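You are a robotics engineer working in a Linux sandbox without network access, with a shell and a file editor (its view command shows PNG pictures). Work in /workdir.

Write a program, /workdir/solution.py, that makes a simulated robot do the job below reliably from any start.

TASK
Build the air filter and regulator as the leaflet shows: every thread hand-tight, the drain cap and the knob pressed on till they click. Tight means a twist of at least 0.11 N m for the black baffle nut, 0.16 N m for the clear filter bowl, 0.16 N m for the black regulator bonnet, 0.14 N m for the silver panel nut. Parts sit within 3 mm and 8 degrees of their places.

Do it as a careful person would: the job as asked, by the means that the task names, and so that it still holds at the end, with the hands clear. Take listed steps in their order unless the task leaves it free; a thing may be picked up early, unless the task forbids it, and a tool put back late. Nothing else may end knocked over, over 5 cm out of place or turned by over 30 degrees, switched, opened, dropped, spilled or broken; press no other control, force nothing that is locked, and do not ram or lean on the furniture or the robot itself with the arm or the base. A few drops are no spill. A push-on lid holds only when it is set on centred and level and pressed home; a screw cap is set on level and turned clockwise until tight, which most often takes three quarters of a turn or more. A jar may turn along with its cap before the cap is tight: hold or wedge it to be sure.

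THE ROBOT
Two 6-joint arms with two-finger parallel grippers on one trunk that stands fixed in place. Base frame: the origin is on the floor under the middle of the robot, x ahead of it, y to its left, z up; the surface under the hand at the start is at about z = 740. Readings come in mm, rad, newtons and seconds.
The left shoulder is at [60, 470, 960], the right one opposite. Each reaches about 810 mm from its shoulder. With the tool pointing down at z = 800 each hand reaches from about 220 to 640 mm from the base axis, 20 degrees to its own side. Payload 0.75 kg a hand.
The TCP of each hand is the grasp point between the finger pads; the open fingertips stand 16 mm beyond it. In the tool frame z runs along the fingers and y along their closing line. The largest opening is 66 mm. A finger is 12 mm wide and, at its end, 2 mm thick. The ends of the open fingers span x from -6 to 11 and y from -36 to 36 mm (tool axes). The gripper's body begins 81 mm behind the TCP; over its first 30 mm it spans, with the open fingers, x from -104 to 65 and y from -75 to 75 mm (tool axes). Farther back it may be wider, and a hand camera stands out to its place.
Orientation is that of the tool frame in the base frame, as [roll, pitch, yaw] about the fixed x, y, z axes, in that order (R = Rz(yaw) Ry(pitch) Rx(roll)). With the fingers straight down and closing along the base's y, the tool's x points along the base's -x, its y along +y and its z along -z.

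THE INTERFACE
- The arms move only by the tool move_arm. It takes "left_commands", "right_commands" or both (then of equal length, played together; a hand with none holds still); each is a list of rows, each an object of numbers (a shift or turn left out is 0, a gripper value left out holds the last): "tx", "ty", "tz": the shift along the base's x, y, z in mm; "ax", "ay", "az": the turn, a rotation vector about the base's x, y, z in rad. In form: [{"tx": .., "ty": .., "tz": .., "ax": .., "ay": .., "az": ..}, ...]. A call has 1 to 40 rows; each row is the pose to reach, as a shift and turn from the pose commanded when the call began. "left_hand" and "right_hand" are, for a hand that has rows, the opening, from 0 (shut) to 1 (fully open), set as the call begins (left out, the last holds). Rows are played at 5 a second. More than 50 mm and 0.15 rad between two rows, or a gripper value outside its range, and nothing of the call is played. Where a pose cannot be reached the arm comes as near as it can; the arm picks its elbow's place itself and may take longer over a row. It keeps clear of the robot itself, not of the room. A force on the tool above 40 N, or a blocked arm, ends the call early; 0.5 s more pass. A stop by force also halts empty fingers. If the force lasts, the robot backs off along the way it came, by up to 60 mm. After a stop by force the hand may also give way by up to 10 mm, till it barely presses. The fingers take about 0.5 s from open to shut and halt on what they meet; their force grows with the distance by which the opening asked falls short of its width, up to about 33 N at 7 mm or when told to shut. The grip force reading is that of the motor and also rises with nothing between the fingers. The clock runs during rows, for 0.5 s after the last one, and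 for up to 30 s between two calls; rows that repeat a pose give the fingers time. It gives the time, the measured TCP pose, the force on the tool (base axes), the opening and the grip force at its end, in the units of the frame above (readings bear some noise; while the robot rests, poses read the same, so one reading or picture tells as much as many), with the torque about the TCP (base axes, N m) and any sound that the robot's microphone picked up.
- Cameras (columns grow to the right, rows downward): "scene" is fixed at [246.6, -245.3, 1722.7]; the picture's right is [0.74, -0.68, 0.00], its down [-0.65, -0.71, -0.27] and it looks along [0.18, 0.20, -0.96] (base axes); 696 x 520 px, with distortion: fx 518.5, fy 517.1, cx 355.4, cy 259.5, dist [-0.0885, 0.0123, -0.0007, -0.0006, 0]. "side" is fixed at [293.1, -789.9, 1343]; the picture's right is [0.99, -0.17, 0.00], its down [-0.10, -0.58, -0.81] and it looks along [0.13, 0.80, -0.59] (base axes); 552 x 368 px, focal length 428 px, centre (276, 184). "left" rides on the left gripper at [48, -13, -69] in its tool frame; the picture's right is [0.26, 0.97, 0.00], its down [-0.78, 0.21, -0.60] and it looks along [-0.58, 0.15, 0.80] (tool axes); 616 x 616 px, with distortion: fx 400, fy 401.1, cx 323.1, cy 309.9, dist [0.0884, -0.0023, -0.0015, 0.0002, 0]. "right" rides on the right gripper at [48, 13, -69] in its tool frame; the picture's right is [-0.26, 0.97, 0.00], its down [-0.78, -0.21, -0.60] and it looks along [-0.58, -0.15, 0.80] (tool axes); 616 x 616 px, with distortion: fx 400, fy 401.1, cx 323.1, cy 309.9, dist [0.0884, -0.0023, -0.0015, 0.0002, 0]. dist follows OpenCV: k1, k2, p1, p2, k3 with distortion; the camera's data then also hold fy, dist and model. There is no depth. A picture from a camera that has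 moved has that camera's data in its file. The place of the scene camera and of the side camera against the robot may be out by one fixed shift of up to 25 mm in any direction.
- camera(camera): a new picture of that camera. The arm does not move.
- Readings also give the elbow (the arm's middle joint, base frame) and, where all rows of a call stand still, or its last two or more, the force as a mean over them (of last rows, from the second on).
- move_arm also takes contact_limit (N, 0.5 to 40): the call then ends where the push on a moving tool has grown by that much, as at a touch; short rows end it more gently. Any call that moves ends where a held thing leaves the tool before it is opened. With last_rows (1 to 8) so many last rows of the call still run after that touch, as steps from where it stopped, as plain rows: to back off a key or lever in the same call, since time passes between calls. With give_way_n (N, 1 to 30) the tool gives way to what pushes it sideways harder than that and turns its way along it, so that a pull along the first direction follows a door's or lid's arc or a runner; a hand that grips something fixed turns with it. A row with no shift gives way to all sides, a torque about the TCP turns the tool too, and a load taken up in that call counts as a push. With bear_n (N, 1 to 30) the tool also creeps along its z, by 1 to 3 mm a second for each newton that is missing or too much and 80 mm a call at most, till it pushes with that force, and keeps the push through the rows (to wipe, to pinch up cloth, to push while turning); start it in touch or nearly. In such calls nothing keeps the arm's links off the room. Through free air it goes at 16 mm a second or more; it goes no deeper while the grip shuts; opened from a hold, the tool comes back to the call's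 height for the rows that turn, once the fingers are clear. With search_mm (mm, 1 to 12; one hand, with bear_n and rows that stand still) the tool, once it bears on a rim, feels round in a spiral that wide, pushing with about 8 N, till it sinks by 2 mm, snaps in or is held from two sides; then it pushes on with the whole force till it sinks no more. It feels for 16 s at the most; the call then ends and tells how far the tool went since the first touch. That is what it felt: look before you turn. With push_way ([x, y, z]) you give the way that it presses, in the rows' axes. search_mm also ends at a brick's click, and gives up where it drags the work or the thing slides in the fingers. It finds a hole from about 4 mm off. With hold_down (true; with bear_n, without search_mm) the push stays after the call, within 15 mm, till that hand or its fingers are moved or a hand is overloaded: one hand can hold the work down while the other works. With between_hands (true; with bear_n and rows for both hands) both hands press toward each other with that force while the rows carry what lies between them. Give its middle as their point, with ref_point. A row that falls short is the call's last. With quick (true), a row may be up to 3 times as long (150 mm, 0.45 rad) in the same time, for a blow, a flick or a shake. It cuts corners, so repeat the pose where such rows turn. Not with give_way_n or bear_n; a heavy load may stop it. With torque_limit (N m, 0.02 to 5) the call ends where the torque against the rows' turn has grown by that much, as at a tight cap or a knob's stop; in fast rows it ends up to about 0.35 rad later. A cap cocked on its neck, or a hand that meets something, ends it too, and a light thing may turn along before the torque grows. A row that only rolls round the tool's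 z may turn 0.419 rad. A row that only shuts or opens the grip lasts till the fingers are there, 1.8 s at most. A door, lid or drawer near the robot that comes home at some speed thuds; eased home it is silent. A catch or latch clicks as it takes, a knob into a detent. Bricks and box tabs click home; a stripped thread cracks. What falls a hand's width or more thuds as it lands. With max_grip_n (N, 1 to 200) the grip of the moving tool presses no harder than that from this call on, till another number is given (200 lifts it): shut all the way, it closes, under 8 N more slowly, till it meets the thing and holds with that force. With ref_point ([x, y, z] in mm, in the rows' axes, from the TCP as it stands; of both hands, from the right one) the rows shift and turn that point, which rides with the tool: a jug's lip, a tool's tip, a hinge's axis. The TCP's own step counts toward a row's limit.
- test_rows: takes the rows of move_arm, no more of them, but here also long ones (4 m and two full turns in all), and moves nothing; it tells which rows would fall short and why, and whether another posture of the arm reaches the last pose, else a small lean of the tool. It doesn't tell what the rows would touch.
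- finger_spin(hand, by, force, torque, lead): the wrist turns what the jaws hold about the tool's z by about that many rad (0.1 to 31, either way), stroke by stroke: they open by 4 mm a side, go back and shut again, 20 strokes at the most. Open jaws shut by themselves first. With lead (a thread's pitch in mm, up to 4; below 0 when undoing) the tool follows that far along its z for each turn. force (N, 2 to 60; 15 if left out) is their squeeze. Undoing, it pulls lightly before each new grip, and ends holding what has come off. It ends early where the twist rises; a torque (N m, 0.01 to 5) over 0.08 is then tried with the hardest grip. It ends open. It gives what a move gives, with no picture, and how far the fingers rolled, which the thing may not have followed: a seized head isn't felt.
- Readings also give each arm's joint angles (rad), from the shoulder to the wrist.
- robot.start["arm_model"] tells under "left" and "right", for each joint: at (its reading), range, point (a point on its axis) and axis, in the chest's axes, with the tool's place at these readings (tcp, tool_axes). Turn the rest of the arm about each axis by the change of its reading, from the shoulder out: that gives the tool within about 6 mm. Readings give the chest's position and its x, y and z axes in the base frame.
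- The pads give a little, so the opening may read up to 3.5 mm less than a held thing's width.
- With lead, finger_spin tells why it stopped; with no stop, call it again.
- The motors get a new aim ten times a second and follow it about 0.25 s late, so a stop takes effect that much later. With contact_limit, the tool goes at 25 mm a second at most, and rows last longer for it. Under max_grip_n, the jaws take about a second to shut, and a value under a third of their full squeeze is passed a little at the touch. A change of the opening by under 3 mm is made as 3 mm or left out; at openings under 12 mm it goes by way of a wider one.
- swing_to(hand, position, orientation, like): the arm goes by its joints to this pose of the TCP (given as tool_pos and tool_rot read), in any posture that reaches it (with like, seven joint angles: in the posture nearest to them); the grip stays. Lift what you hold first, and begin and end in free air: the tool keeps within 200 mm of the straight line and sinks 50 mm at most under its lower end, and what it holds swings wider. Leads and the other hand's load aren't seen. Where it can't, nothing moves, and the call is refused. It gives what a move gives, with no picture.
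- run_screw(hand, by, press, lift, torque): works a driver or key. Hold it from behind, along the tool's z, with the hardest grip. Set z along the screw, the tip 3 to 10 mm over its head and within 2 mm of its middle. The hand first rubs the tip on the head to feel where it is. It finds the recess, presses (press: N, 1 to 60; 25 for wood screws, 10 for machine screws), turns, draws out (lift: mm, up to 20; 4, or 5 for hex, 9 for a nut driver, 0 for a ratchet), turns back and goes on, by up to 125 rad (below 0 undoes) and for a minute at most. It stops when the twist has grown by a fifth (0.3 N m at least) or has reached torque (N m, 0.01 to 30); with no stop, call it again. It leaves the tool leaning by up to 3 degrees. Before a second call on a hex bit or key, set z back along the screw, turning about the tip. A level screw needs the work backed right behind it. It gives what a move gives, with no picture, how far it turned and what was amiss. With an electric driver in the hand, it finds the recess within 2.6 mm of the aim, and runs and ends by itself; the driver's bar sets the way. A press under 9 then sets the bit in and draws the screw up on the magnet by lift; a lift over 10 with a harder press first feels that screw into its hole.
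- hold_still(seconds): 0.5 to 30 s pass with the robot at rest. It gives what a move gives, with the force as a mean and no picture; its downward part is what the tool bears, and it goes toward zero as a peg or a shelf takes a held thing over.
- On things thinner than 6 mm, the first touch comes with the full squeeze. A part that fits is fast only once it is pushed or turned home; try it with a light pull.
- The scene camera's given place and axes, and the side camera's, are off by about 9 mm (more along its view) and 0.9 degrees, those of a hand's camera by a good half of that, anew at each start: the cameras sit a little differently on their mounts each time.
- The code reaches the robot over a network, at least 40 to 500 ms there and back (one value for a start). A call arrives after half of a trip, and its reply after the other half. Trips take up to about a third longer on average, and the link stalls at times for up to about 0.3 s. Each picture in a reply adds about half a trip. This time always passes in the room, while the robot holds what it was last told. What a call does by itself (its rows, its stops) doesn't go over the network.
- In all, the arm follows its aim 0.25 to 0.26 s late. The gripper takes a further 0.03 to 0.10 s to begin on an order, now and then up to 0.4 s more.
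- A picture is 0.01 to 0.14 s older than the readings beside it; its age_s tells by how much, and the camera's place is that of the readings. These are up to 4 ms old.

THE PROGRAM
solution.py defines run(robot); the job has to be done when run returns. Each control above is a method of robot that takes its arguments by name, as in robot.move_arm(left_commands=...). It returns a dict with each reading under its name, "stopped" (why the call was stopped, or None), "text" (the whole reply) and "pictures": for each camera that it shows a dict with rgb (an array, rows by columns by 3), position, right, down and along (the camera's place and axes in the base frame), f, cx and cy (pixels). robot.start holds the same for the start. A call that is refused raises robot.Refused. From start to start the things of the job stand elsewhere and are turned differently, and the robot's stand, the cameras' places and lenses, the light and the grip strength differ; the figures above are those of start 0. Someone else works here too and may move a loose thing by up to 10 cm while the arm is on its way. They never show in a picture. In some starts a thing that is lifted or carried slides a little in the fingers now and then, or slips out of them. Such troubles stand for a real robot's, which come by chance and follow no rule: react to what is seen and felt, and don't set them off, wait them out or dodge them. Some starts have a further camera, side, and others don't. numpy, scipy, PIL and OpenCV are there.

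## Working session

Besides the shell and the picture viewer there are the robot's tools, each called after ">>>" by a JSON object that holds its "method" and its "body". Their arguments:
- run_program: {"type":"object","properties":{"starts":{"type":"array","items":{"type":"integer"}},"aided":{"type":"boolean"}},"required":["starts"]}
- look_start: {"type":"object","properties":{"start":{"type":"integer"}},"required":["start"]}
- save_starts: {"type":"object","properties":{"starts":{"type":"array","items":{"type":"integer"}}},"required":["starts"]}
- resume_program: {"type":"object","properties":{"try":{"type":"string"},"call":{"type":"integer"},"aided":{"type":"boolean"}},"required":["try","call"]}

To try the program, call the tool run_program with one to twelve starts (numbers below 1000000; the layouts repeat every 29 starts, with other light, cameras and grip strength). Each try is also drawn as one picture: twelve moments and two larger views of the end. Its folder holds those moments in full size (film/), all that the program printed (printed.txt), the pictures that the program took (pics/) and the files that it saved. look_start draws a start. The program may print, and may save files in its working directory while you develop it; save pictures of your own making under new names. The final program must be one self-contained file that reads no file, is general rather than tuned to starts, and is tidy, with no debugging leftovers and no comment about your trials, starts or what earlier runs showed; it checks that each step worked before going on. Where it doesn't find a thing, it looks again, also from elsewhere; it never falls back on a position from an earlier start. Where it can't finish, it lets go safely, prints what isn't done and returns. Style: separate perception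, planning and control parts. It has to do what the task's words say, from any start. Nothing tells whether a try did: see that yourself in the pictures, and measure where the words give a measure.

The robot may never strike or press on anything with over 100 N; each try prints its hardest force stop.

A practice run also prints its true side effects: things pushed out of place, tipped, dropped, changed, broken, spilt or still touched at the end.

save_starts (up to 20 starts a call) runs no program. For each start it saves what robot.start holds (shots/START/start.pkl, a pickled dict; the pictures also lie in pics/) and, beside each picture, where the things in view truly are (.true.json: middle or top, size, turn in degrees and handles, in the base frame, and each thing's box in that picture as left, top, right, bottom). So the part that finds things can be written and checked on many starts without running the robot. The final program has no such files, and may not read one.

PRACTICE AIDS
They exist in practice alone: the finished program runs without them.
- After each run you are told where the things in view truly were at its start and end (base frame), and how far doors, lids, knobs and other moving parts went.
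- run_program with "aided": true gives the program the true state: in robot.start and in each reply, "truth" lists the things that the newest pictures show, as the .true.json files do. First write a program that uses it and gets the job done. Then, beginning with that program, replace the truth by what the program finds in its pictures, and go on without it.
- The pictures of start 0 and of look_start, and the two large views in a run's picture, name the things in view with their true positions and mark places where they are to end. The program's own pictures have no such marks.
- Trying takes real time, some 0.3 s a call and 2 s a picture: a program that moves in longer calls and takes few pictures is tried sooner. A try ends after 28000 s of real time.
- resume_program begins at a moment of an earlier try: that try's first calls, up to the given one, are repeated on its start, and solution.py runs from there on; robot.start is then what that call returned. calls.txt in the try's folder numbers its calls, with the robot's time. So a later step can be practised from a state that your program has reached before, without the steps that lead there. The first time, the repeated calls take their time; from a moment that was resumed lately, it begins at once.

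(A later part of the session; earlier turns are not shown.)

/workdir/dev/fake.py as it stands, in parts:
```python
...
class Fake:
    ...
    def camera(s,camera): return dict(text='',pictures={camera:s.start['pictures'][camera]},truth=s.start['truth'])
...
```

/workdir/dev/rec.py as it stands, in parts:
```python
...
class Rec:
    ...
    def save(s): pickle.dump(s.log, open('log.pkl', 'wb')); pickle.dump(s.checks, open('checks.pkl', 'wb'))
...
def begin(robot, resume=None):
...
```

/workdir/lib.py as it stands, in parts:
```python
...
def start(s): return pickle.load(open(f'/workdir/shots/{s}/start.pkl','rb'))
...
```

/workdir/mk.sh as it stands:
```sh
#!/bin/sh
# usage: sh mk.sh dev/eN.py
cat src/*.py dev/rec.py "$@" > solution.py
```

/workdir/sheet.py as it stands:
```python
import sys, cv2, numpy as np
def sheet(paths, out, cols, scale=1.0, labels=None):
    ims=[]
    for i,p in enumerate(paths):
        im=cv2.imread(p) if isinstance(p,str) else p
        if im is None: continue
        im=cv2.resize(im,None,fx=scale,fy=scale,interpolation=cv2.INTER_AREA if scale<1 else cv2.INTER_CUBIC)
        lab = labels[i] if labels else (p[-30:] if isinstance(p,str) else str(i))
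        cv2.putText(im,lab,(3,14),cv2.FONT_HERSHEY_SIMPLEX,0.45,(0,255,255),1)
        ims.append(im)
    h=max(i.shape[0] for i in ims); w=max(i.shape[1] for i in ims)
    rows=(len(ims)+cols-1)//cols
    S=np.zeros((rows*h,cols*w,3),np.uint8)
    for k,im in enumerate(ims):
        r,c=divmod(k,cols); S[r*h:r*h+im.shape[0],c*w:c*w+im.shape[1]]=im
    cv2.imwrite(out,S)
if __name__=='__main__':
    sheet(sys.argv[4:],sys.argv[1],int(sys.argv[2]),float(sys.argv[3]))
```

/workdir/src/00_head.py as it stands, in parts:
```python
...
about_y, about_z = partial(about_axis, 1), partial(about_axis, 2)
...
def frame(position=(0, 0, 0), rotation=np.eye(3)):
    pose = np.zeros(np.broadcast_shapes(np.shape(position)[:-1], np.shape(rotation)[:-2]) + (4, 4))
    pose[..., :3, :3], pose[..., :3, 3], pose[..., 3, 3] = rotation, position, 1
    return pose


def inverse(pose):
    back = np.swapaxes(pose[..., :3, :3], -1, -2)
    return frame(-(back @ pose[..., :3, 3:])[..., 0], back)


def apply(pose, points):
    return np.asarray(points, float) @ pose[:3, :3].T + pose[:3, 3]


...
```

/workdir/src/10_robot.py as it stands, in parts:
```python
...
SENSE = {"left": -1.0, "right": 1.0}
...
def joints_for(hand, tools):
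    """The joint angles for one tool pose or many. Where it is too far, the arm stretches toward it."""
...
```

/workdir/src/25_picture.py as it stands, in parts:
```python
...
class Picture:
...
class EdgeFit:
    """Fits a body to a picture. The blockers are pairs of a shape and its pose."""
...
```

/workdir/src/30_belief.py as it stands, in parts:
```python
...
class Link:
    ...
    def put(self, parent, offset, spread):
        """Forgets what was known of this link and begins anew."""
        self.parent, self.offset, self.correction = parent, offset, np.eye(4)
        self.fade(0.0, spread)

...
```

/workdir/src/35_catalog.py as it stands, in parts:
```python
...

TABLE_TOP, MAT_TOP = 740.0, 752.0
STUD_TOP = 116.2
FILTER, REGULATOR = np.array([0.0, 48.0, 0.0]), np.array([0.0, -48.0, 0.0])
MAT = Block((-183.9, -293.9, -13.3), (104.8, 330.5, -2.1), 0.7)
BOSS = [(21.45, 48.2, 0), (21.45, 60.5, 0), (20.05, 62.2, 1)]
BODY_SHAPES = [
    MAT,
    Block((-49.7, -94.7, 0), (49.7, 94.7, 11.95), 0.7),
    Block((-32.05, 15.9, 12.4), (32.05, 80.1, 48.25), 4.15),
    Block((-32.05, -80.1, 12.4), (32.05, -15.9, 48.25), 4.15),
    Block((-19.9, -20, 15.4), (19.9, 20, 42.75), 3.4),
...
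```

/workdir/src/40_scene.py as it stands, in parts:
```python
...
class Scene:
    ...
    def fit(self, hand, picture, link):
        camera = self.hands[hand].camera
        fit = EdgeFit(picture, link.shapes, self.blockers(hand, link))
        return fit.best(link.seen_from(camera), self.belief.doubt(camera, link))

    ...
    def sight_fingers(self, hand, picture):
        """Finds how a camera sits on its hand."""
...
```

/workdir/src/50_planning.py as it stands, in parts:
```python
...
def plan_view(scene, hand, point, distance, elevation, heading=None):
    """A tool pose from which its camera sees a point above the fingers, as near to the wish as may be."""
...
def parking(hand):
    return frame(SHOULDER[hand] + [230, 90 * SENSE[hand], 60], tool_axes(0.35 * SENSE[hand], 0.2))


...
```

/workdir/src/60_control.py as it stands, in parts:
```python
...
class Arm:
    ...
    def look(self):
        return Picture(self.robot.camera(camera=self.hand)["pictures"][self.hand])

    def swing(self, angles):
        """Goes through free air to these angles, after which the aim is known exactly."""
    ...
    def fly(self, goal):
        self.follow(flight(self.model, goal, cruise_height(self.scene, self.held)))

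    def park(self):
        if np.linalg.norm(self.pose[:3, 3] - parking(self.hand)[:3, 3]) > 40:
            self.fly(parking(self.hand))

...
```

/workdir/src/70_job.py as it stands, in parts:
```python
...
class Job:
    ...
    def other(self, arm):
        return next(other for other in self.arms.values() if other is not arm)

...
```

```bash
cd /workdir && sed -i 's/^MAT = Block((-183.9, -293.9/MAT = Block((-183.9, -327.0/' src/35_catalog.py && cat >> src/40_scene.py <<'E'

    def sight_body_from_afar(self, picture):
        """Finds the body in a fixed camera's picture, as well as that camera's place is known."""
        back = inverse(picture.given_pose)
        axes = np.kron(np.eye(2), back[:3, :3])
        doubt = axes @ np.diag(np.square([60, 70, 12, 0.015, 0.015, 0.04])) @ axes.T
        fits = [EdgeFit(picture, BODY_SHAPES).best(back @ frame((500, y, BODY_LEVEL)), doubt)
                for y in (0, -100, 100)]
        best = max(filter(None, fits), key=lambda fit: fit.support, default=None)
        if best is None or best.support < 0.45:
            return False
        pose = picture.given_pose @ best.pose
        level = frame((*pose[:2, 3], BODY_LEVEL), about_z(np.arctan2(pose[1, 0], pose[0, 0])))
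        self.body.put(None, level, (20, 20, 0.3, 0.001, 0.001, 0.02))
        return True
E
sed -i 's/^TABLE_TOP, MAT_TOP = 740.0, 752.0/TABLE_TOP, MAT_TOP, BODY_LEVEL = 740.0, 752.0, 754.1/' src/35_catalog.py
cat > dev/e8.py <<'E'
def run(robot):
    job=begin(robot)
    try: go(job)
    finally: job.robot.save()
def go(job):
    sc, robot = job.scene, job.robot; out=[]
    for h, arm in job.arms.items():
        ok = sc.sight_fingers(h, Picture(robot.start['pictures'][h]))
        arm.swing(joints_for(h, parking(h)))
        if not ok: out.append(('fingers', h, sc.sight_fingers(h, arm.look())))
    out.append(sc.sight_body_from_afar(Picture(robot.camera(camera='scene')['pictures']['scene'])))
    for h, arm in job.arms.items():
        job.other(arm).park(); s=-SENSE[h]
        for pt, dist, el, hd in (((0,0,50),330, 1.0, None), ((0,0,50),260, .6, 0), ((60,0,0),300,1.2,-s*1.0), ((-130,0,0),330,1.4,0), ((-130,s*280,0),330,1.4,0), ((70,s*280,0),330,1.4,0)):
            arm.fly(plan_view(sc, h, apply(sc.body.pose,pt), dist, el, hd)); job.look(arm); out.append(round(robot.log[-1]['fits'][0]['support'] or 0,1))
    print(*out)
E
sh mk.sh dev/e8.py; python3 - < dev/fake.py
```

```text
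Traceback (most recent call last):
  File "<stdin>", line 20, in <module>
  File "solution.py", line 1392, in run
    try: go(job)
         ~~^^^^^
  File "solution.py", line 1404, in go
    arm.fly(plan_view(sc, h, apply(sc.body.pose,pt), dist, el, hd)); job.look(arm); out.append(round(robot.log[-1]['fits'][0]['support'] or 0,1))
                                                                                                     ~~~~~~~~~~~~~~~~~~~~~^^^
IndexError: list index out of range
```

>>> {"method": "run_program", "body": {"starts": [2,4,9,15,16,19,23,27,28,35]}}

```text
start 2: the program ran to its end; ended at 53 s after 28 calls; force stops 0; side effects: none; picture: runs/012_start2/film.png
truly, at the start (base frame, mm): red bowl seal middle [345.0, 170.0, 761.0], turned -90.0 degrees; white swirl vane middle [345.0, 250.0, 758.0], turned -90.0 degrees; bronze filter element middle [345.0, 325.0, 768.0], turned -90.0 degrees; black bowl guard middle [465.0, 325.0, 782.0], turned -90.0 degrees; small valve spring middle [284.0, -164.0, 746.0], turned 89.0 degrees; brass poppet middle [324.0, -42.0, 767.0], turned 110.0 degrees; white valve seat middle [345.0, -250.0, 763.0], turned -90.0 degrees; black diaphragm middle [303.0, 69.0, 759.0], turned 176.0 degrees; green main spring middle [316.0, 14.0, 768.0], turned -68.0 degrees; steel spring button middle [410.0, -227.0, 759.0], turned 86.0 degrees; black baffle nut middle [319.0, 376.0, 755.0], turned 75.0 degrees; clear filter bowl middle [540.0, 240.0, 800.0], turned -90.0 degrees; orange drain cap middle [430.0, 245.0, 759.0], turned -90.0 degrees; black regulator bonnet middle [510.0, -253.0, 778.0], turned -146.0 degrees; silver panel nut middle [633.0, -104.0, 745.0], turned 137.0 degrees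; blue adjusting knob middle [550.0, -135.0, 767.0], turned -141.0 degrees
truly, at the end (base frame, mm): red bowl seal middle [345.0, 170.0, 761.0], turned -90.0 degrees; white swirl vane middle [345.0, 250.0, 758.0], turned -90.0 degrees; bronze filter element middle [345.0, 325.0, 768.0], turned -90.0 degrees; black bowl guard middle [465.0, 325.0, 782.0], turned -90.0 degrees; small valve spring middle [284.0, -164.0, 746.0], turned 89.0 degrees; brass poppet middle [324.0, -42.0, 767.0], turned 110.0 degrees; white valve seat middle [345.0, -250.0, 763.0], turned -90.0 degrees; black diaphragm middle [303.0, 69.0, 759.0], turned 176.0 degrees; green main spring middle [316.0, 14.0, 768.0], turned -68.0 degrees; steel spring button middle [410.0, -227.0, 759.0], turned 86.0 degrees; black baffle nut middle [319.0, 376.0, 755.0], turned 75.0 degrees; clear filter bowl middle [540.0, 240.0, 800.0], turned -90.0 degrees; orange drain cap middle [430.0, 245.0, 759.0], turned -90.0 degrees; black regulator bonnet middle [510.0, -253.0, 778.0], turned -146.0 degrees; silver panel nut middle [633.0, -104.0, 745.0], turned 137.0 degrees; blue adjusting knob middle [550.0, -135.0, 767.0], turned -141.0 degrees
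True 0.9 0.8 0.9 0.8 0.7 0.9 0.9 0.9 0.9 0.8 0.8 0.9

start 4: the program ran to its end; ended at 53 s after 28 calls; force stops 0; side effects: none; picture: runs/012_start4/film.png
truly, at the start (base frame, mm): red bowl seal middle [295.0, 120.0, 761.0], turned -90.0 degrees; white swirl vane middle [295.0, 200.0, 758.0], turned -90.0 degrees; bronze filter element middle [295.0, 275.0, 768.0], turned -90.0 degrees; black bowl guard middle [415.0, 275.0, 782.0], turned -90.0 degrees; small valve spring middle [270.0, -90.0, 763.0], turned -1.0 degrees; brass poppet middle [338.0, -157.0, 767.0], turned 93.0 degrees; white valve seat middle [295.0, -300.0, 763.0], turned -90.0 degrees; black diaphragm middle [557.0, 77.0, 755.0], turned 56.0 degrees; green main spring middle [380.0, -225.0, 768.0], turned -90.0 degrees; steel spring button middle [432.0, -329.0, 759.0], turned 100.0 degrees; black baffle nut middle [445.0, 114.0, 759.0], turned -81.0 degrees; clear filter bowl middle [490.0, 190.0, 800.0], turned -90.0 degrees; orange drain cap middle [380.0, 195.0, 759.0], turned -90.0 degrees; black regulator bonnet middle [485.0, -300.0, 796.0], turned -90.0 degrees; silver panel nut middle [571.0, -260.0, 745.0], turned 95.0 degrees; blue adjusting knob middle [558.0, -68.0, 763.0], turned 160.0 degrees
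truly, at the end (base frame, mm): red bowl seal middle [295.0, 120.0, 761.0], turned -90.0 degrees; white swirl vane middle [295.0, 200.0, 758.0], turned -90.0 degrees; bronze filter element middle [295.0, 275.0, 768.0], turned -90.0 degrees; black bowl guard middle [415.0, 275.0, 782.0], turned -90.0 degrees; small valve spring middle [270.0, -90.0, 763.0], turned -1.0 degrees; brass poppet middle [338.0, -157.0, 767.0], turned 93.0 degrees; white valve seat middle [295.0, -300.0, 763.0], turned -90.0 degrees; black diaphragm middle [557.0, 77.0, 755.0], turned 56.0 degrees; green main spring middle [380.0, -225.0, 768.0], turned -90.0 degrees; steel spring button middle [432.0, -329.0, 759.0], turned 100.0 degrees; black baffle nut middle [445.0, 114.0, 759.0], turned -81.0 degrees; clear filter bowl middle [490.0, 190.0, 800.0], turned -90.0 degrees; orange drain cap middle [380.0, 195.0, 759.0], turned -90.0 degrees; black regulator bonnet middle [485.0, -300.0, 796.0], turned -90.0 degrees; silver panel nut middle [571.0, -260.0, 745.0], turned 95.0 degrees; blue adjusting knob middle [558.0, -68.0, 763.0], turned 160.0 degrees
True 0.9 0.8 0.9 0.8 0.7 0.9 0.8 0.8 0.9 0.8 0.7 0.9

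start 9: the program ran to its end; ended at 62 s after 28 calls; force stops 0; side effects: none; picture: runs/012_start9/film.png
truly, at the start (base frame, mm): red bowl seal middle [345.0, 120.0, 761.0], turned -90.0 degrees; white swirl vane middle [345.0, 200.0, 758.0], turned -90.0 degrees; bronze filter element middle [345.0, 275.0, 768.0], turned -90.0 degrees; black bowl guard middle [465.0, 275.0, 782.0], turned -90.0 degrees; small valve spring middle [305.0, -94.0, 763.0], turned -170.0 degrees; brass poppet middle [297.0, -213.0, 767.0], turned -90.0 degrees; white valve seat middle [345.0, -300.0, 763.0], turned -90.0 degrees; black diaphragm middle [410.0, -308.0, 759.0], turned -150.0 degrees; green main spring middle [570.0, 14.0, 768.0], turned 16.0 degrees; steel spring button middle [636.0, -325.0, 747.0], turned 115.0 degrees; black baffle nut middle [590.0, 66.0, 759.0], turned -169.0 degrees; clear filter bowl middle [540.0, 190.0, 800.0], turned -90.0 degrees; orange drain cap middle [430.0, 195.0, 759.0], turned -90.0 degrees; black regulator bonnet middle [490.0, -308.0, 778.0], turned -103.0 degrees; silver panel nut middle [562.0, -227.0, 757.0], turned 120.0 degrees; blue adjusting knob middle [480.0, -217.0, 767.0], turned -96.0 degrees
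truly, at the end (base frame, mm): red bowl seal middle [345.0, 120.0, 761.0], turned -90.0 degrees; white swirl vane middle [345.0, 200.0, 758.0], turned -90.0 degrees; bronze filter element middle [345.0, 275.0, 768.0], turned -90.0 degrees; black bowl guard middle [465.0, 275.0, 782.0], turned -90.0 degrees; small valve spring middle [305.0, -94.0, 763.0], turned -170.0 degrees; brass poppet middle [297.0, -213.0, 767.0], turned -90.0 degrees; white valve seat middle [345.0, -300.0, 763.0], turned -90.0 degrees; black diaphragm middle [410.0, -308.0, 759.0], turned -150.0 degrees; green main spring middle [570.0, 14.0, 768.0], turned 16.0 degrees; steel spring button middle [636.0, -325.0, 747.0], turned 115.0 degrees; black baffle nut middle [590.0, 66.0, 759.0], turned -169.0 degrees; clear filter bowl middle [540.0, 190.0, 800.0], turned -90.0 degrees; orange drain cap middle [430.0, 195.0, 759.0], turned -90.0 degrees; black regulator bonnet middle [490.0, -308.0, 778.0], turned -103.0 degrees; silver panel nut middle [562.0, -227.0, 757.0], turned 120.0 degrees; blue adjusting knob middle [480.0, -217.0, 767.0], turned -96.0 degrees
True 0.8 0.8 0.9 0.8 0.7 0.8 0.9 0.8 0.9 0.8 0.7 0.8

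start 15: the program ran to its end; ended at 59 s after 28 calls; force stops 0; side effects: none; picture: runs/012_start15/film.png
truly, at the start (base frame, mm): red bowl seal middle [345.0, 120.0, 761.0], turned -90.0 degrees; white swirl vane middle [345.0, 200.0, 758.0], turned -90.0 degrees; bronze filter element middle [345.0, 275.0, 768.0], turned -90.0 degrees; black bowl guard middle [465.0, 275.0, 782.0], turned -90.0 degrees; small valve spring middle [392.0, -174.0, 763.0], turned -49.0 degrees; brass poppet middle [274.0, -197.0, 748.0], turned -81.0 degrees; white valve seat middle [345.0, -300.0, 763.0], turned -90.0 degrees; black diaphragm middle [440.0, -150.0, 759.0], turned -90.0 degrees; green main spring middle [400.0, -294.0, 768.0], turned 93.0 degrees; steel spring button middle [381.0, -249.0, 759.0], turned -144.0 degrees; black baffle nut middle [553.0, 322.0, 756.0], turned 114.0 degrees; clear filter bowl middle [540.0, 190.0, 800.0], turned -90.0 degrees; orange drain cap middle [430.0, 195.0, 759.0], turned -90.0 degrees; black regulator bonnet middle [499.0, -293.0, 778.0], turned 5.0 degrees; silver panel nut middle [525.0, -169.0, 757.0], turned 22.0 degrees; blue adjusting knob middle [615.0, -242.0, 761.0], turned 72.0 degrees
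truly, at the end (base frame, mm): red bowl seal middle [345.0, 120.0, 761.0], turned -90.0 degrees; white swirl vane middle [345.0, 200.0, 758.0], turned -90.0 degrees; bronze filter element middle [345.0, 275.0, 768.0], turned -90.0 degrees; black bowl guard middle [465.0, 275.0, 782.0], turned -90.0 degrees; small valve spring middle [392.0, -174.0, 763.0], turned -49.0 degrees; brass poppet middle [274.0, -197.0, 748.0], turned -81.0 degrees; white valve seat middle [345.0, -300.0, 763.0], turned -90.0 degrees; black diaphragm middle [440.0, -150.0, 759.0], turned -90.0 degrees; green main spring middle [400.0, -294.0, 768.0], turned 93.0 degrees; steel spring button middle [381.0, -249.0, 759.0], turned -144.0 degrees; black baffle nut middle [553.0, 322.0, 756.0], turned 114.0 degrees; clear filter bowl middle [540.0, 190.0, 800.0], turned -90.0 degrees; orange drain cap middle [430.0, 195.0, 759.0], turned -90.0 degrees; black regulator bonnet middle [499.0, -293.0, 778.0], turned 5.0 degrees; silver panel nut middle [525.0, -169.0, 757.0], turned 22.0 degrees; blue adjusting knob middle [615.0, -242.0, 761.0], turned 72.0 degrees
True 0.9 0.8 0.9 0.9 0.7 0.8 0.9 0.8 0.9 0.8 0.8 0.9

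start 16: the program ran to its end; ended at 53 s after 28 calls; force stops 0; side effects: none; picture: runs/012_start16/film.png
truly, at the start (base frame, mm): red bowl seal middle [395.0, 20.0, 761.0], turned -90.0 degrees; white swirl vane middle [395.0, 100.0, 758.0], turned -90.0 degrees; bronze filter element middle [395.0, 175.0, 768.0], turned -90.0 degrees; black bowl guard middle [515.0, 175.0, 782.0], turned -90.0 degrees; small valve spring middle [385.0, -294.0, 763.0], turned 93.0 degrees; brass poppet middle [347.0, -184.0, 767.0], turned 172.0 degrees; white valve seat middle [395.0, -400.0, 763.0], turned -90.0 degrees; black diaphragm middle [633.0, -45.0, 759.0], turned 87.0 degrees; green main spring middle [315.0, -65.0, 751.0], turned -81.0 degrees; steel spring button middle [382.0, -145.0, 759.0], turned -146.0 degrees; black baffle nut middle [338.0, 75.0, 756.0], turned -19.0 degrees; clear filter bowl middle [590.0, 90.0, 800.0], turned -90.0 degrees; orange drain cap middle [480.0, 95.0, 759.0], turned -90.0 degrees; black regulator bonnet middle [688.0, -497.0, 766.0], turned -35.0 degrees; silver panel nut middle [675.0, -178.0, 745.0], turned 78.0 degrees; blue adjusting knob middle [672.0, -355.0, 755.0], turned -44.0 degrees
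truly, at the end (base frame, mm): red bowl seal middle [395.0, 20.0, 761.0], turned -90.0 degrees; white swirl vane middle [395.0, 100.0, 758.0], turned -90.0 degrees; bronze filter element middle [395.0, 175.0, 768.0], turned -90.0 degrees; black bowl guard middle [515.0, 175.0, 782.0], turned -90.0 degrees; small valve spring middle [385.0, -294.0, 763.0], turned 93.0 degrees; brass poppet middle [347.0, -184.0, 767.0], turned 172.0 degrees; white valve seat middle [395.0, -400.0, 763.0], turned -90.0 degrees; black diaphragm middle [633.0, -45.0, 759.0], turned 87.0 degrees; green main spring middle [315.0, -65.0, 751.0], turned -81.0 degrees; steel spring button middle [382.0, -145.0, 759.0], turned -146.0 degrees; black baffle nut middle [338.0, 75.0, 756.0], turned -19.0 degrees; clear filter bowl middle [590.0, 90.0, 800.0], turned -90.0 degrees; orange drain cap middle [480.0, 95.0, 759.0], turned -90.0 degrees; black regulator bonnet middle [688.0, -497.0, 766.0], turned -35.0 degrees; silver panel nut middle [675.0, -178.0, 745.0], turned 78.0 degrees; blue adjusting knob middle [672.0, -355.0, 755.0], turned -44.0 degrees
True 0.9 0.9 0.9 0.8 0.7 0.9 0.8 0.9 0.9 0.8 0.8 0.9

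start 19: the program ran to its end; ended at 53 s after 28 calls; force stops 0; side effects: none; picture: runs/012_start19/film.png
truly, at the start (base frame, mm): red bowl seal middle [345.0, 120.0, 761.0], turned -90.0 degrees; white swirl vane middle [345.0, 200.0, 758.0], turned -90.0 degrees; bronze filter element middle [345.0, 275.0, 768.0], turned -90.0 degrees; black bowl guard middle [465.0, 275.0, 782.0], turned -90.0 degrees; small valve spring middle [322.0, -79.0, 763.0], turned 85.0 degrees; brass poppet middle [381.0, -187.0, 767.0], turned -179.0 degrees; white valve seat middle [345.0, -300.0, 763.0], turned -90.0 degrees; black diaphragm middle [334.0, 53.0, 759.0], turned -149.0 degrees; green main spring middle [367.0, -252.0, 768.0], turned 129.0 degrees; steel spring button middle [299.0, -274.0, 759.0], turned 114.0 degrees; black baffle nut middle [329.0, -29.0, 759.0], turned -81.0 degrees; clear filter bowl middle [540.0, 190.0, 800.0], turned -90.0 degrees; orange drain cap middle [430.0, 195.0, 759.0], turned -90.0 degrees; black regulator bonnet middle [606.0, -5.0, 767.0], turned -14.0 degrees; silver panel nut middle [586.0, -226.0, 757.0], turned -58.0 degrees; blue adjusting knob middle [606.0, -131.0, 764.0], turned 55.0 degrees
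truly, at the end (base frame, mm): red bowl seal middle [345.0, 120.0, 761.0], turned -90.0 degrees; white swirl vane middle [345.0, 200.0, 758.0], turned -90.0 degrees; bronze filter element middle [345.0, 275.0, 768.0], turned -90.0 degrees; black bowl guard middle [465.0, 275.0, 782.0], turned -90.0 degrees; small valve spring middle [322.0, -79.0, 763.0], turned 85.0 degrees; brass poppet middle [381.0, -187.0, 767.0], turned -179.0 degrees; white valve seat middle [345.0, -300.0, 763.0], turned -90.0 degrees; black diaphragm middle [334.0, 53.0, 759.0], turned -149.0 degrees; green main spring middle [367.0, -252.0, 768.0], turned 129.0 degrees; steel spring button middle [299.0, -274.0, 759.0], turned 114.0 degrees; black baffle nut middle [329.0, -29.0, 759.0], turned -81.0 degrees; clear filter bowl middle [540.0, 190.0, 800.0], turned -90.0 degrees; orange drain cap middle [430.0, 195.0, 759.0], turned -90.0 degrees; black regulator bonnet middle [606.0, -5.0, 767.0], turned -14.0 degrees; silver panel nut middle [586.0, -226.0, 757.0], turned -58.0 degrees; blue adjusting knob middle [606.0, -131.0, 764.0], turned 55.0 degrees
True 0.8 0.8 0.8 0.8 0.7 0.8 0.8 0.8 0.9 0.8 0.8 0.9

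start 23: the program ran to its end; ended at 61 s after 28 calls; force stops 0; side effects: none; picture: runs/012_start23/film.png
truly, at the start (base frame, mm): red bowl seal middle [345.0, 70.0, 761.0], turned -90.0 degrees; white swirl vane middle [345.0, 150.0, 758.0], turned -90.0 degrees; bronze filter element middle [345.0, 225.0, 768.0], turned -90.0 degrees; black bowl guard middle [465.0, 225.0, 782.0], turned -90.0 degrees; small valve spring middle [309.0, -272.0, 763.0], turned 24.0 degrees; brass poppet middle [327.0, -165.0, 767.0], turned 74.0 degrees; white valve seat middle [345.0, -350.0, 763.0], turned -90.0 degrees; black diaphragm middle [584.0, -372.0, 759.0], turned -120.0 degrees; green main spring middle [433.0, -251.0, 768.0], turned 160.0 degrees; steel spring button middle [314.0, -106.0, 759.0], turned -104.0 degrees; black baffle nut middle [603.0, -15.0, 756.0], turned -47.0 degrees; clear filter bowl middle [540.0, 140.0, 800.0], turned -90.0 degrees; orange drain cap middle [430.0, 145.0, 759.0], turned -90.0 degrees; black regulator bonnet middle [502.0, -396.0, 778.0], turned 117.0 degrees; silver panel nut middle [639.0, -82.0, 745.0], turned 92.0 degrees; blue adjusting knob middle [630.0, -189.0, 755.0], turned -120.0 degrees
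truly, at the end (base frame, mm): red bowl seal middle [345.0, 70.0, 761.0], turned -90.0 degrees; white swirl vane middle [345.0, 150.0, 758.0], turned -90.0 degrees; bronze filter element middle [345.0, 225.0, 768.0], turned -90.0 degrees; black bowl guard middle [465.0, 225.0, 782.0], turned -90.0 degrees; small valve spring middle [309.0, -272.0, 763.0], turned 24.0 degrees; brass poppet middle [327.0, -165.0, 767.0], turned 74.0 degrees; white valve seat middle [345.0, -350.0, 763.0], turned -90.0 degrees; black diaphragm middle [584.0, -372.0, 759.0], turned -120.0 degrees; green main spring middle [433.0, -251.0, 768.0], turned 160.0 degrees; steel spring button middle [314.0, -106.0, 759.0], turned -104.0 degrees; black baffle nut middle [603.0, -15.0, 756.0], turned -47.0 degrees; clear filter bowl middle [540.0, 140.0, 800.0], turned -90.0 degrees; orange drain cap middle [430.0, 145.0, 759.0], turned -90.0 degrees; black regulator bonnet middle [502.0, -396.0, 778.0], turned 117.0 degrees; silver panel nut middle [639.0, -82.0, 745.0], turned 92.0 degrees; blue adjusting knob middle [630.0, -189.0, 755.0], turned -120.0 degrees
True 0.9 0.8 0.9 0.8 0.7 0.9 0.9 0.8 0.9 0.9 0.6 0.7

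start 27: the program ran to its end; ended at 51 s after 28 calls; force stops 0; side effects: none; picture: runs/012_start27/film.png
truly, at the start (base frame, mm): red bowl seal middle [395.0, 120.0, 761.0], turned -90.0 degrees; white swirl vane middle [395.0, 200.0, 758.0], turned -90.0 degrees; bronze filter element middle [395.0, 275.0, 768.0], turned -90.0 degrees; black bowl guard middle [515.0, 275.0, 782.0], turned -90.0 degrees; small valve spring middle [376.0, -246.0, 763.0], turned 161.0 degrees; brass poppet middle [434.0, -160.0, 767.0], turned 26.0 degrees; white valve seat middle [395.0, -300.0, 763.0], turned -90.0 degrees; black diaphragm middle [490.0, -150.0, 759.0], turned -90.0 degrees; green main spring middle [438.0, -374.0, 751.0], turned -179.0 degrees; steel spring button middle [617.0, -327.0, 759.0], turned 17.0 degrees; black baffle nut middle [367.0, -16.0, 759.0], turned -58.0 degrees; clear filter bowl middle [590.0, 190.0, 800.0], turned -90.0 degrees; orange drain cap middle [480.0, 195.0, 759.0], turned -90.0 degrees; black regulator bonnet middle [467.0, -392.0, 766.0], turned 13.0 degrees; silver panel nut middle [664.0, -178.0, 752.0], turned 155.0 degrees; blue adjusting knob middle [560.0, -154.0, 767.0], turned -114.0 degrees
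truly, at the end (base frame, mm): red bowl seal middle [395.0, 120.0, 761.0], turned -90.0 degrees; white swirl vane middle [395.0, 200.0, 758.0], turned -90.0 degrees; bronze filter element middle [395.0, 275.0, 768.0], turned -90.0 degrees; black bowl guard middle [515.0, 275.0, 782.0], turned -90.0 degrees; small valve spring middle [376.0, -246.0, 763.0], turned 161.0 degrees; brass poppet middle [434.0, -160.0, 767.0], turned 26.0 degrees; white valve seat middle [395.0, -300.0, 763.0], turned -90.0 degrees; black diaphragm middle [490.0, -150.0, 759.0], turned -90.0 degrees; green main spring middle [438.0, -374.0, 751.0], turned -179.0 degrees; steel spring button middle [617.0, -327.0, 759.0], turned 17.0 degrees; black baffle nut middle [367.0, -16.0, 759.0], turned -58.0 degrees; clear filter bowl middle [590.0, 190.0, 800.0], turned -90.0 degrees; orange drain cap middle [480.0, 195.0, 759.0], turned -90.0 degrees; black regulator bonnet middle [467.0, -392.0, 766.0], turned 13.0 degrees; silver panel nut middle [664.0, -178.0, 752.0], turned 155.0 degrees; blue adjusting knob middle [560.0, -154.0, 767.0], turned -114.0 degrees
True 0.8 0.8 0.8 0.8 0.7 0.9 0.9 0.9 0.9 0.9 0.8 0.9

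start 28: the program ran to its end; ended at 63 s after 28 calls; force stops 0; side effects: none; picture: runs/012_start28/film.png
truly, at the start (base frame, mm): red bowl seal middle [345.0, 170.0, 761.0], turned -90.0 degrees; white swirl vane middle [345.0, 250.0, 758.0], turned -90.0 degrees; bronze filter element middle [345.0, 325.0, 768.0], turned -90.0 degrees; black bowl guard middle [465.0, 325.0, 782.0], turned -90.0 degrees; small valve spring middle [410.0, -41.0, 763.0], turned -53.0 degrees; brass poppet middle [390.0, -91.0, 767.0], turned 146.0 degrees; white valve seat middle [345.0, -250.0, 763.0], turned -90.0 degrees; black diaphragm middle [314.0, -7.0, 759.0], turned 35.0 degrees; green main spring middle [341.0, -206.0, 768.0], turned -134.0 degrees; steel spring button middle [282.0, -218.0, 747.0], turned -131.0 degrees; black baffle nut middle [581.0, 337.0, 759.0], turned -120.0 degrees; clear filter bowl middle [540.0, 240.0, 800.0], turned -90.0 degrees; orange drain cap middle [430.0, 245.0, 759.0], turned -90.0 degrees; black regulator bonnet middle [480.0, -253.0, 778.0], turned -54.0 degrees; silver panel nut middle [611.0, 32.0, 752.0], turned -55.0 degrees; blue adjusting knob middle [617.0, -89.0, 755.0], turned -70.0 degrees
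truly, at the end (base frame, mm): red bowl seal middle [345.0, 170.0, 761.0], turned -90.0 degrees; white swirl vane middle [345.0, 250.0, 758.0], turned -90.0 degrees; bronze filter element middle [345.0, 325.0, 768.0], turned -90.0 degrees; black bowl guard middle [465.0, 325.0, 782.0], turned -90.0 degrees; small valve spring middle [410.0, -41.0, 763.0], turned -53.0 degrees; brass poppet middle [390.0, -91.0, 767.0], turned 146.0 degrees; white valve seat middle [345.0, -250.0, 763.0], turned -90.0 degrees; black diaphragm middle [314.0, -7.0, 759.0], turned 35.0 degrees; green main spring middle [341.0, -206.0, 768.0], turned -134.0 degrees; steel spring button middle [282.0, -218.0, 747.0], turned -131.0 degrees; black baffle nut middle [581.0, 337.0, 759.0], turned -120.0 degrees; clear filter bowl middle [540.0, 240.0, 800.0], turned -90.0 degrees; orange drain cap middle [430.0, 245.0, 759.0], turned -90.0 degrees; black regulator bonnet middle [480.0, -253.0, 778.0], turned -54.0 degrees; silver panel nut middle [611.0, 32.0, 752.0], turned -55.0 degrees; blue adjusting knob middle [617.0, -89.0, 755.0], turned -70.0 degrees
True 0.8 0.9 0.9 0.9 0.7 0.8 0.9 0.9 0.9 0.9 0.7 0.8

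start 35: the program ran to its end; ended at 54 s after 28 calls; force stops 0; side effects: none; picture: runs/012_start35/film.png
truly, at the start (base frame, mm): red bowl seal middle [395.0, 170.0, 761.0], turned -90.0 degrees; white swirl vane middle [395.0, 250.0, 758.0], turned -90.0 degrees; bronze filter element middle [395.0, 325.0, 768.0], turned -90.0 degrees; black bowl guard middle [515.0, 325.0, 782.0], turned -90.0 degrees; small valve spring middle [446.0, -103.0, 763.0], turned 146.0 degrees; brass poppet middle [316.0, -128.0, 748.0], turned -99.0 degrees; white valve seat middle [395.0, -250.0, 763.0], turned -90.0 degrees; black diaphragm middle [346.0, 48.0, 759.0], turned 83.0 degrees; green main spring middle [349.0, -243.0, 768.0], turned 116.0 degrees; steel spring button middle [498.0, -256.0, 759.0], turned 150.0 degrees; black baffle nut middle [601.0, 330.0, 759.0], turned -146.0 degrees; clear filter bowl middle [590.0, 240.0, 800.0], turned -90.0 degrees; orange drain cap middle [480.0, 245.0, 759.0], turned -90.0 degrees; black regulator bonnet middle [612.0, -260.0, 778.0], turned 34.0 degrees; silver panel nut middle [684.0, -108.0, 745.0], turned -66.0 degrees; blue adjusting knob middle [572.0, -170.0, 767.0], turned -12.0 degrees
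truly, at the end (base frame, mm): red bowl seal middle [395.0, 170.0, 761.0], turned -90.0 degrees; white swirl vane middle [395.0, 250.0, 758.0], turned -90.0 degrees; bronze filter element middle [395.0, 325.0, 768.0], turned -90.0 degrees; black bowl guard middle [515.0, 325.0, 782.0], turned -90.0 degrees; small valve spring middle [446.0, -103.0, 763.0], turned 146.0 degrees; brass poppet middle [316.0, -128.0, 748.0], turned -99.0 degrees; white valve seat middle [395.0, -250.0, 763.0], turned -90.0 degrees; black diaphragm middle [346.0, 48.0, 759.0], turned 83.0 degrees; green main spring middle [349.0, -243.0, 768.0], turned 116.0 degrees; steel spring button middle [498.0, -256.0, 759.0], turned 150.0 degrees; black baffle nut middle [601.0, 330.0, 759.0], turned -146.0 degrees; clear filter bowl middle [590.0, 240.0, 800.0], turned -90.0 degrees; orange drain cap middle [480.0, 245.0, 759.0], turned -90.0 degrees; black regulator bonnet middle [612.0, -260.0, 778.0], turned 34.0 degrees; silver panel nut middle [684.0, -108.0, 745.0], turned -66.0 degrees; blue adjusting knob middle [572.0, -170.0, 767.0], turned -12.0 degrees
True 0.9 0.8 0.9 0.9 0.7 0.9 0.9 0.8 0.9 0.8 0.6 0.7
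```

```bash
cd /workdir && ls && wc -l src/*.py dev/*.py lib.py
```

```text
dev
geo.py
lib.py
mk.sh
pics
runs
sheet.py
shots
solution.py
src
start0
v
    97 src/00_head.py
    66 src/10_robot.py
   186 src/20_shapes.py
   196 src/25_picture.py
   154 src/30_belief.py
    95 src/35_catalog.py
   101 src/40_scene.py
   225 src/50_planning.py
   104 src/60_control.py
    84 src/70_job.py
    37 dev/ba.py
    64 dev/base.py
    28 dev/e1.py
    34 dev/e2.py
    23 dev/e3.py
    19 dev/e4.py
    24 dev/e5.py
    26 dev/e6.py
    13 dev/e7.py
    16 dev/e8.py
   141 dev/eng.py
    20 dev/fake.py
    18 dev/fing.py
    71 dev/fing2.py
    65 dev/fing3.py
    32 dev/fix0.py
    16 dev/fix1.py
    12 dev/fix2.py
    23 dev/fix3.py
    37 dev/fix4.py
    15 dev/grip1.py
    12 dev/grip2.py
     0 dev/grip_boxes.py
    30 dev/lag1.py
    91 dev/old_head.py
    44 dev/parts0.py
    57 dev/parts1.py
    25 dev/parts2.py
    23 dev/parts3.py
    15 dev/plan1.py
    81 dev/rec.py
    28 dev/tune.py
    50 lib.py
  2498 total
```

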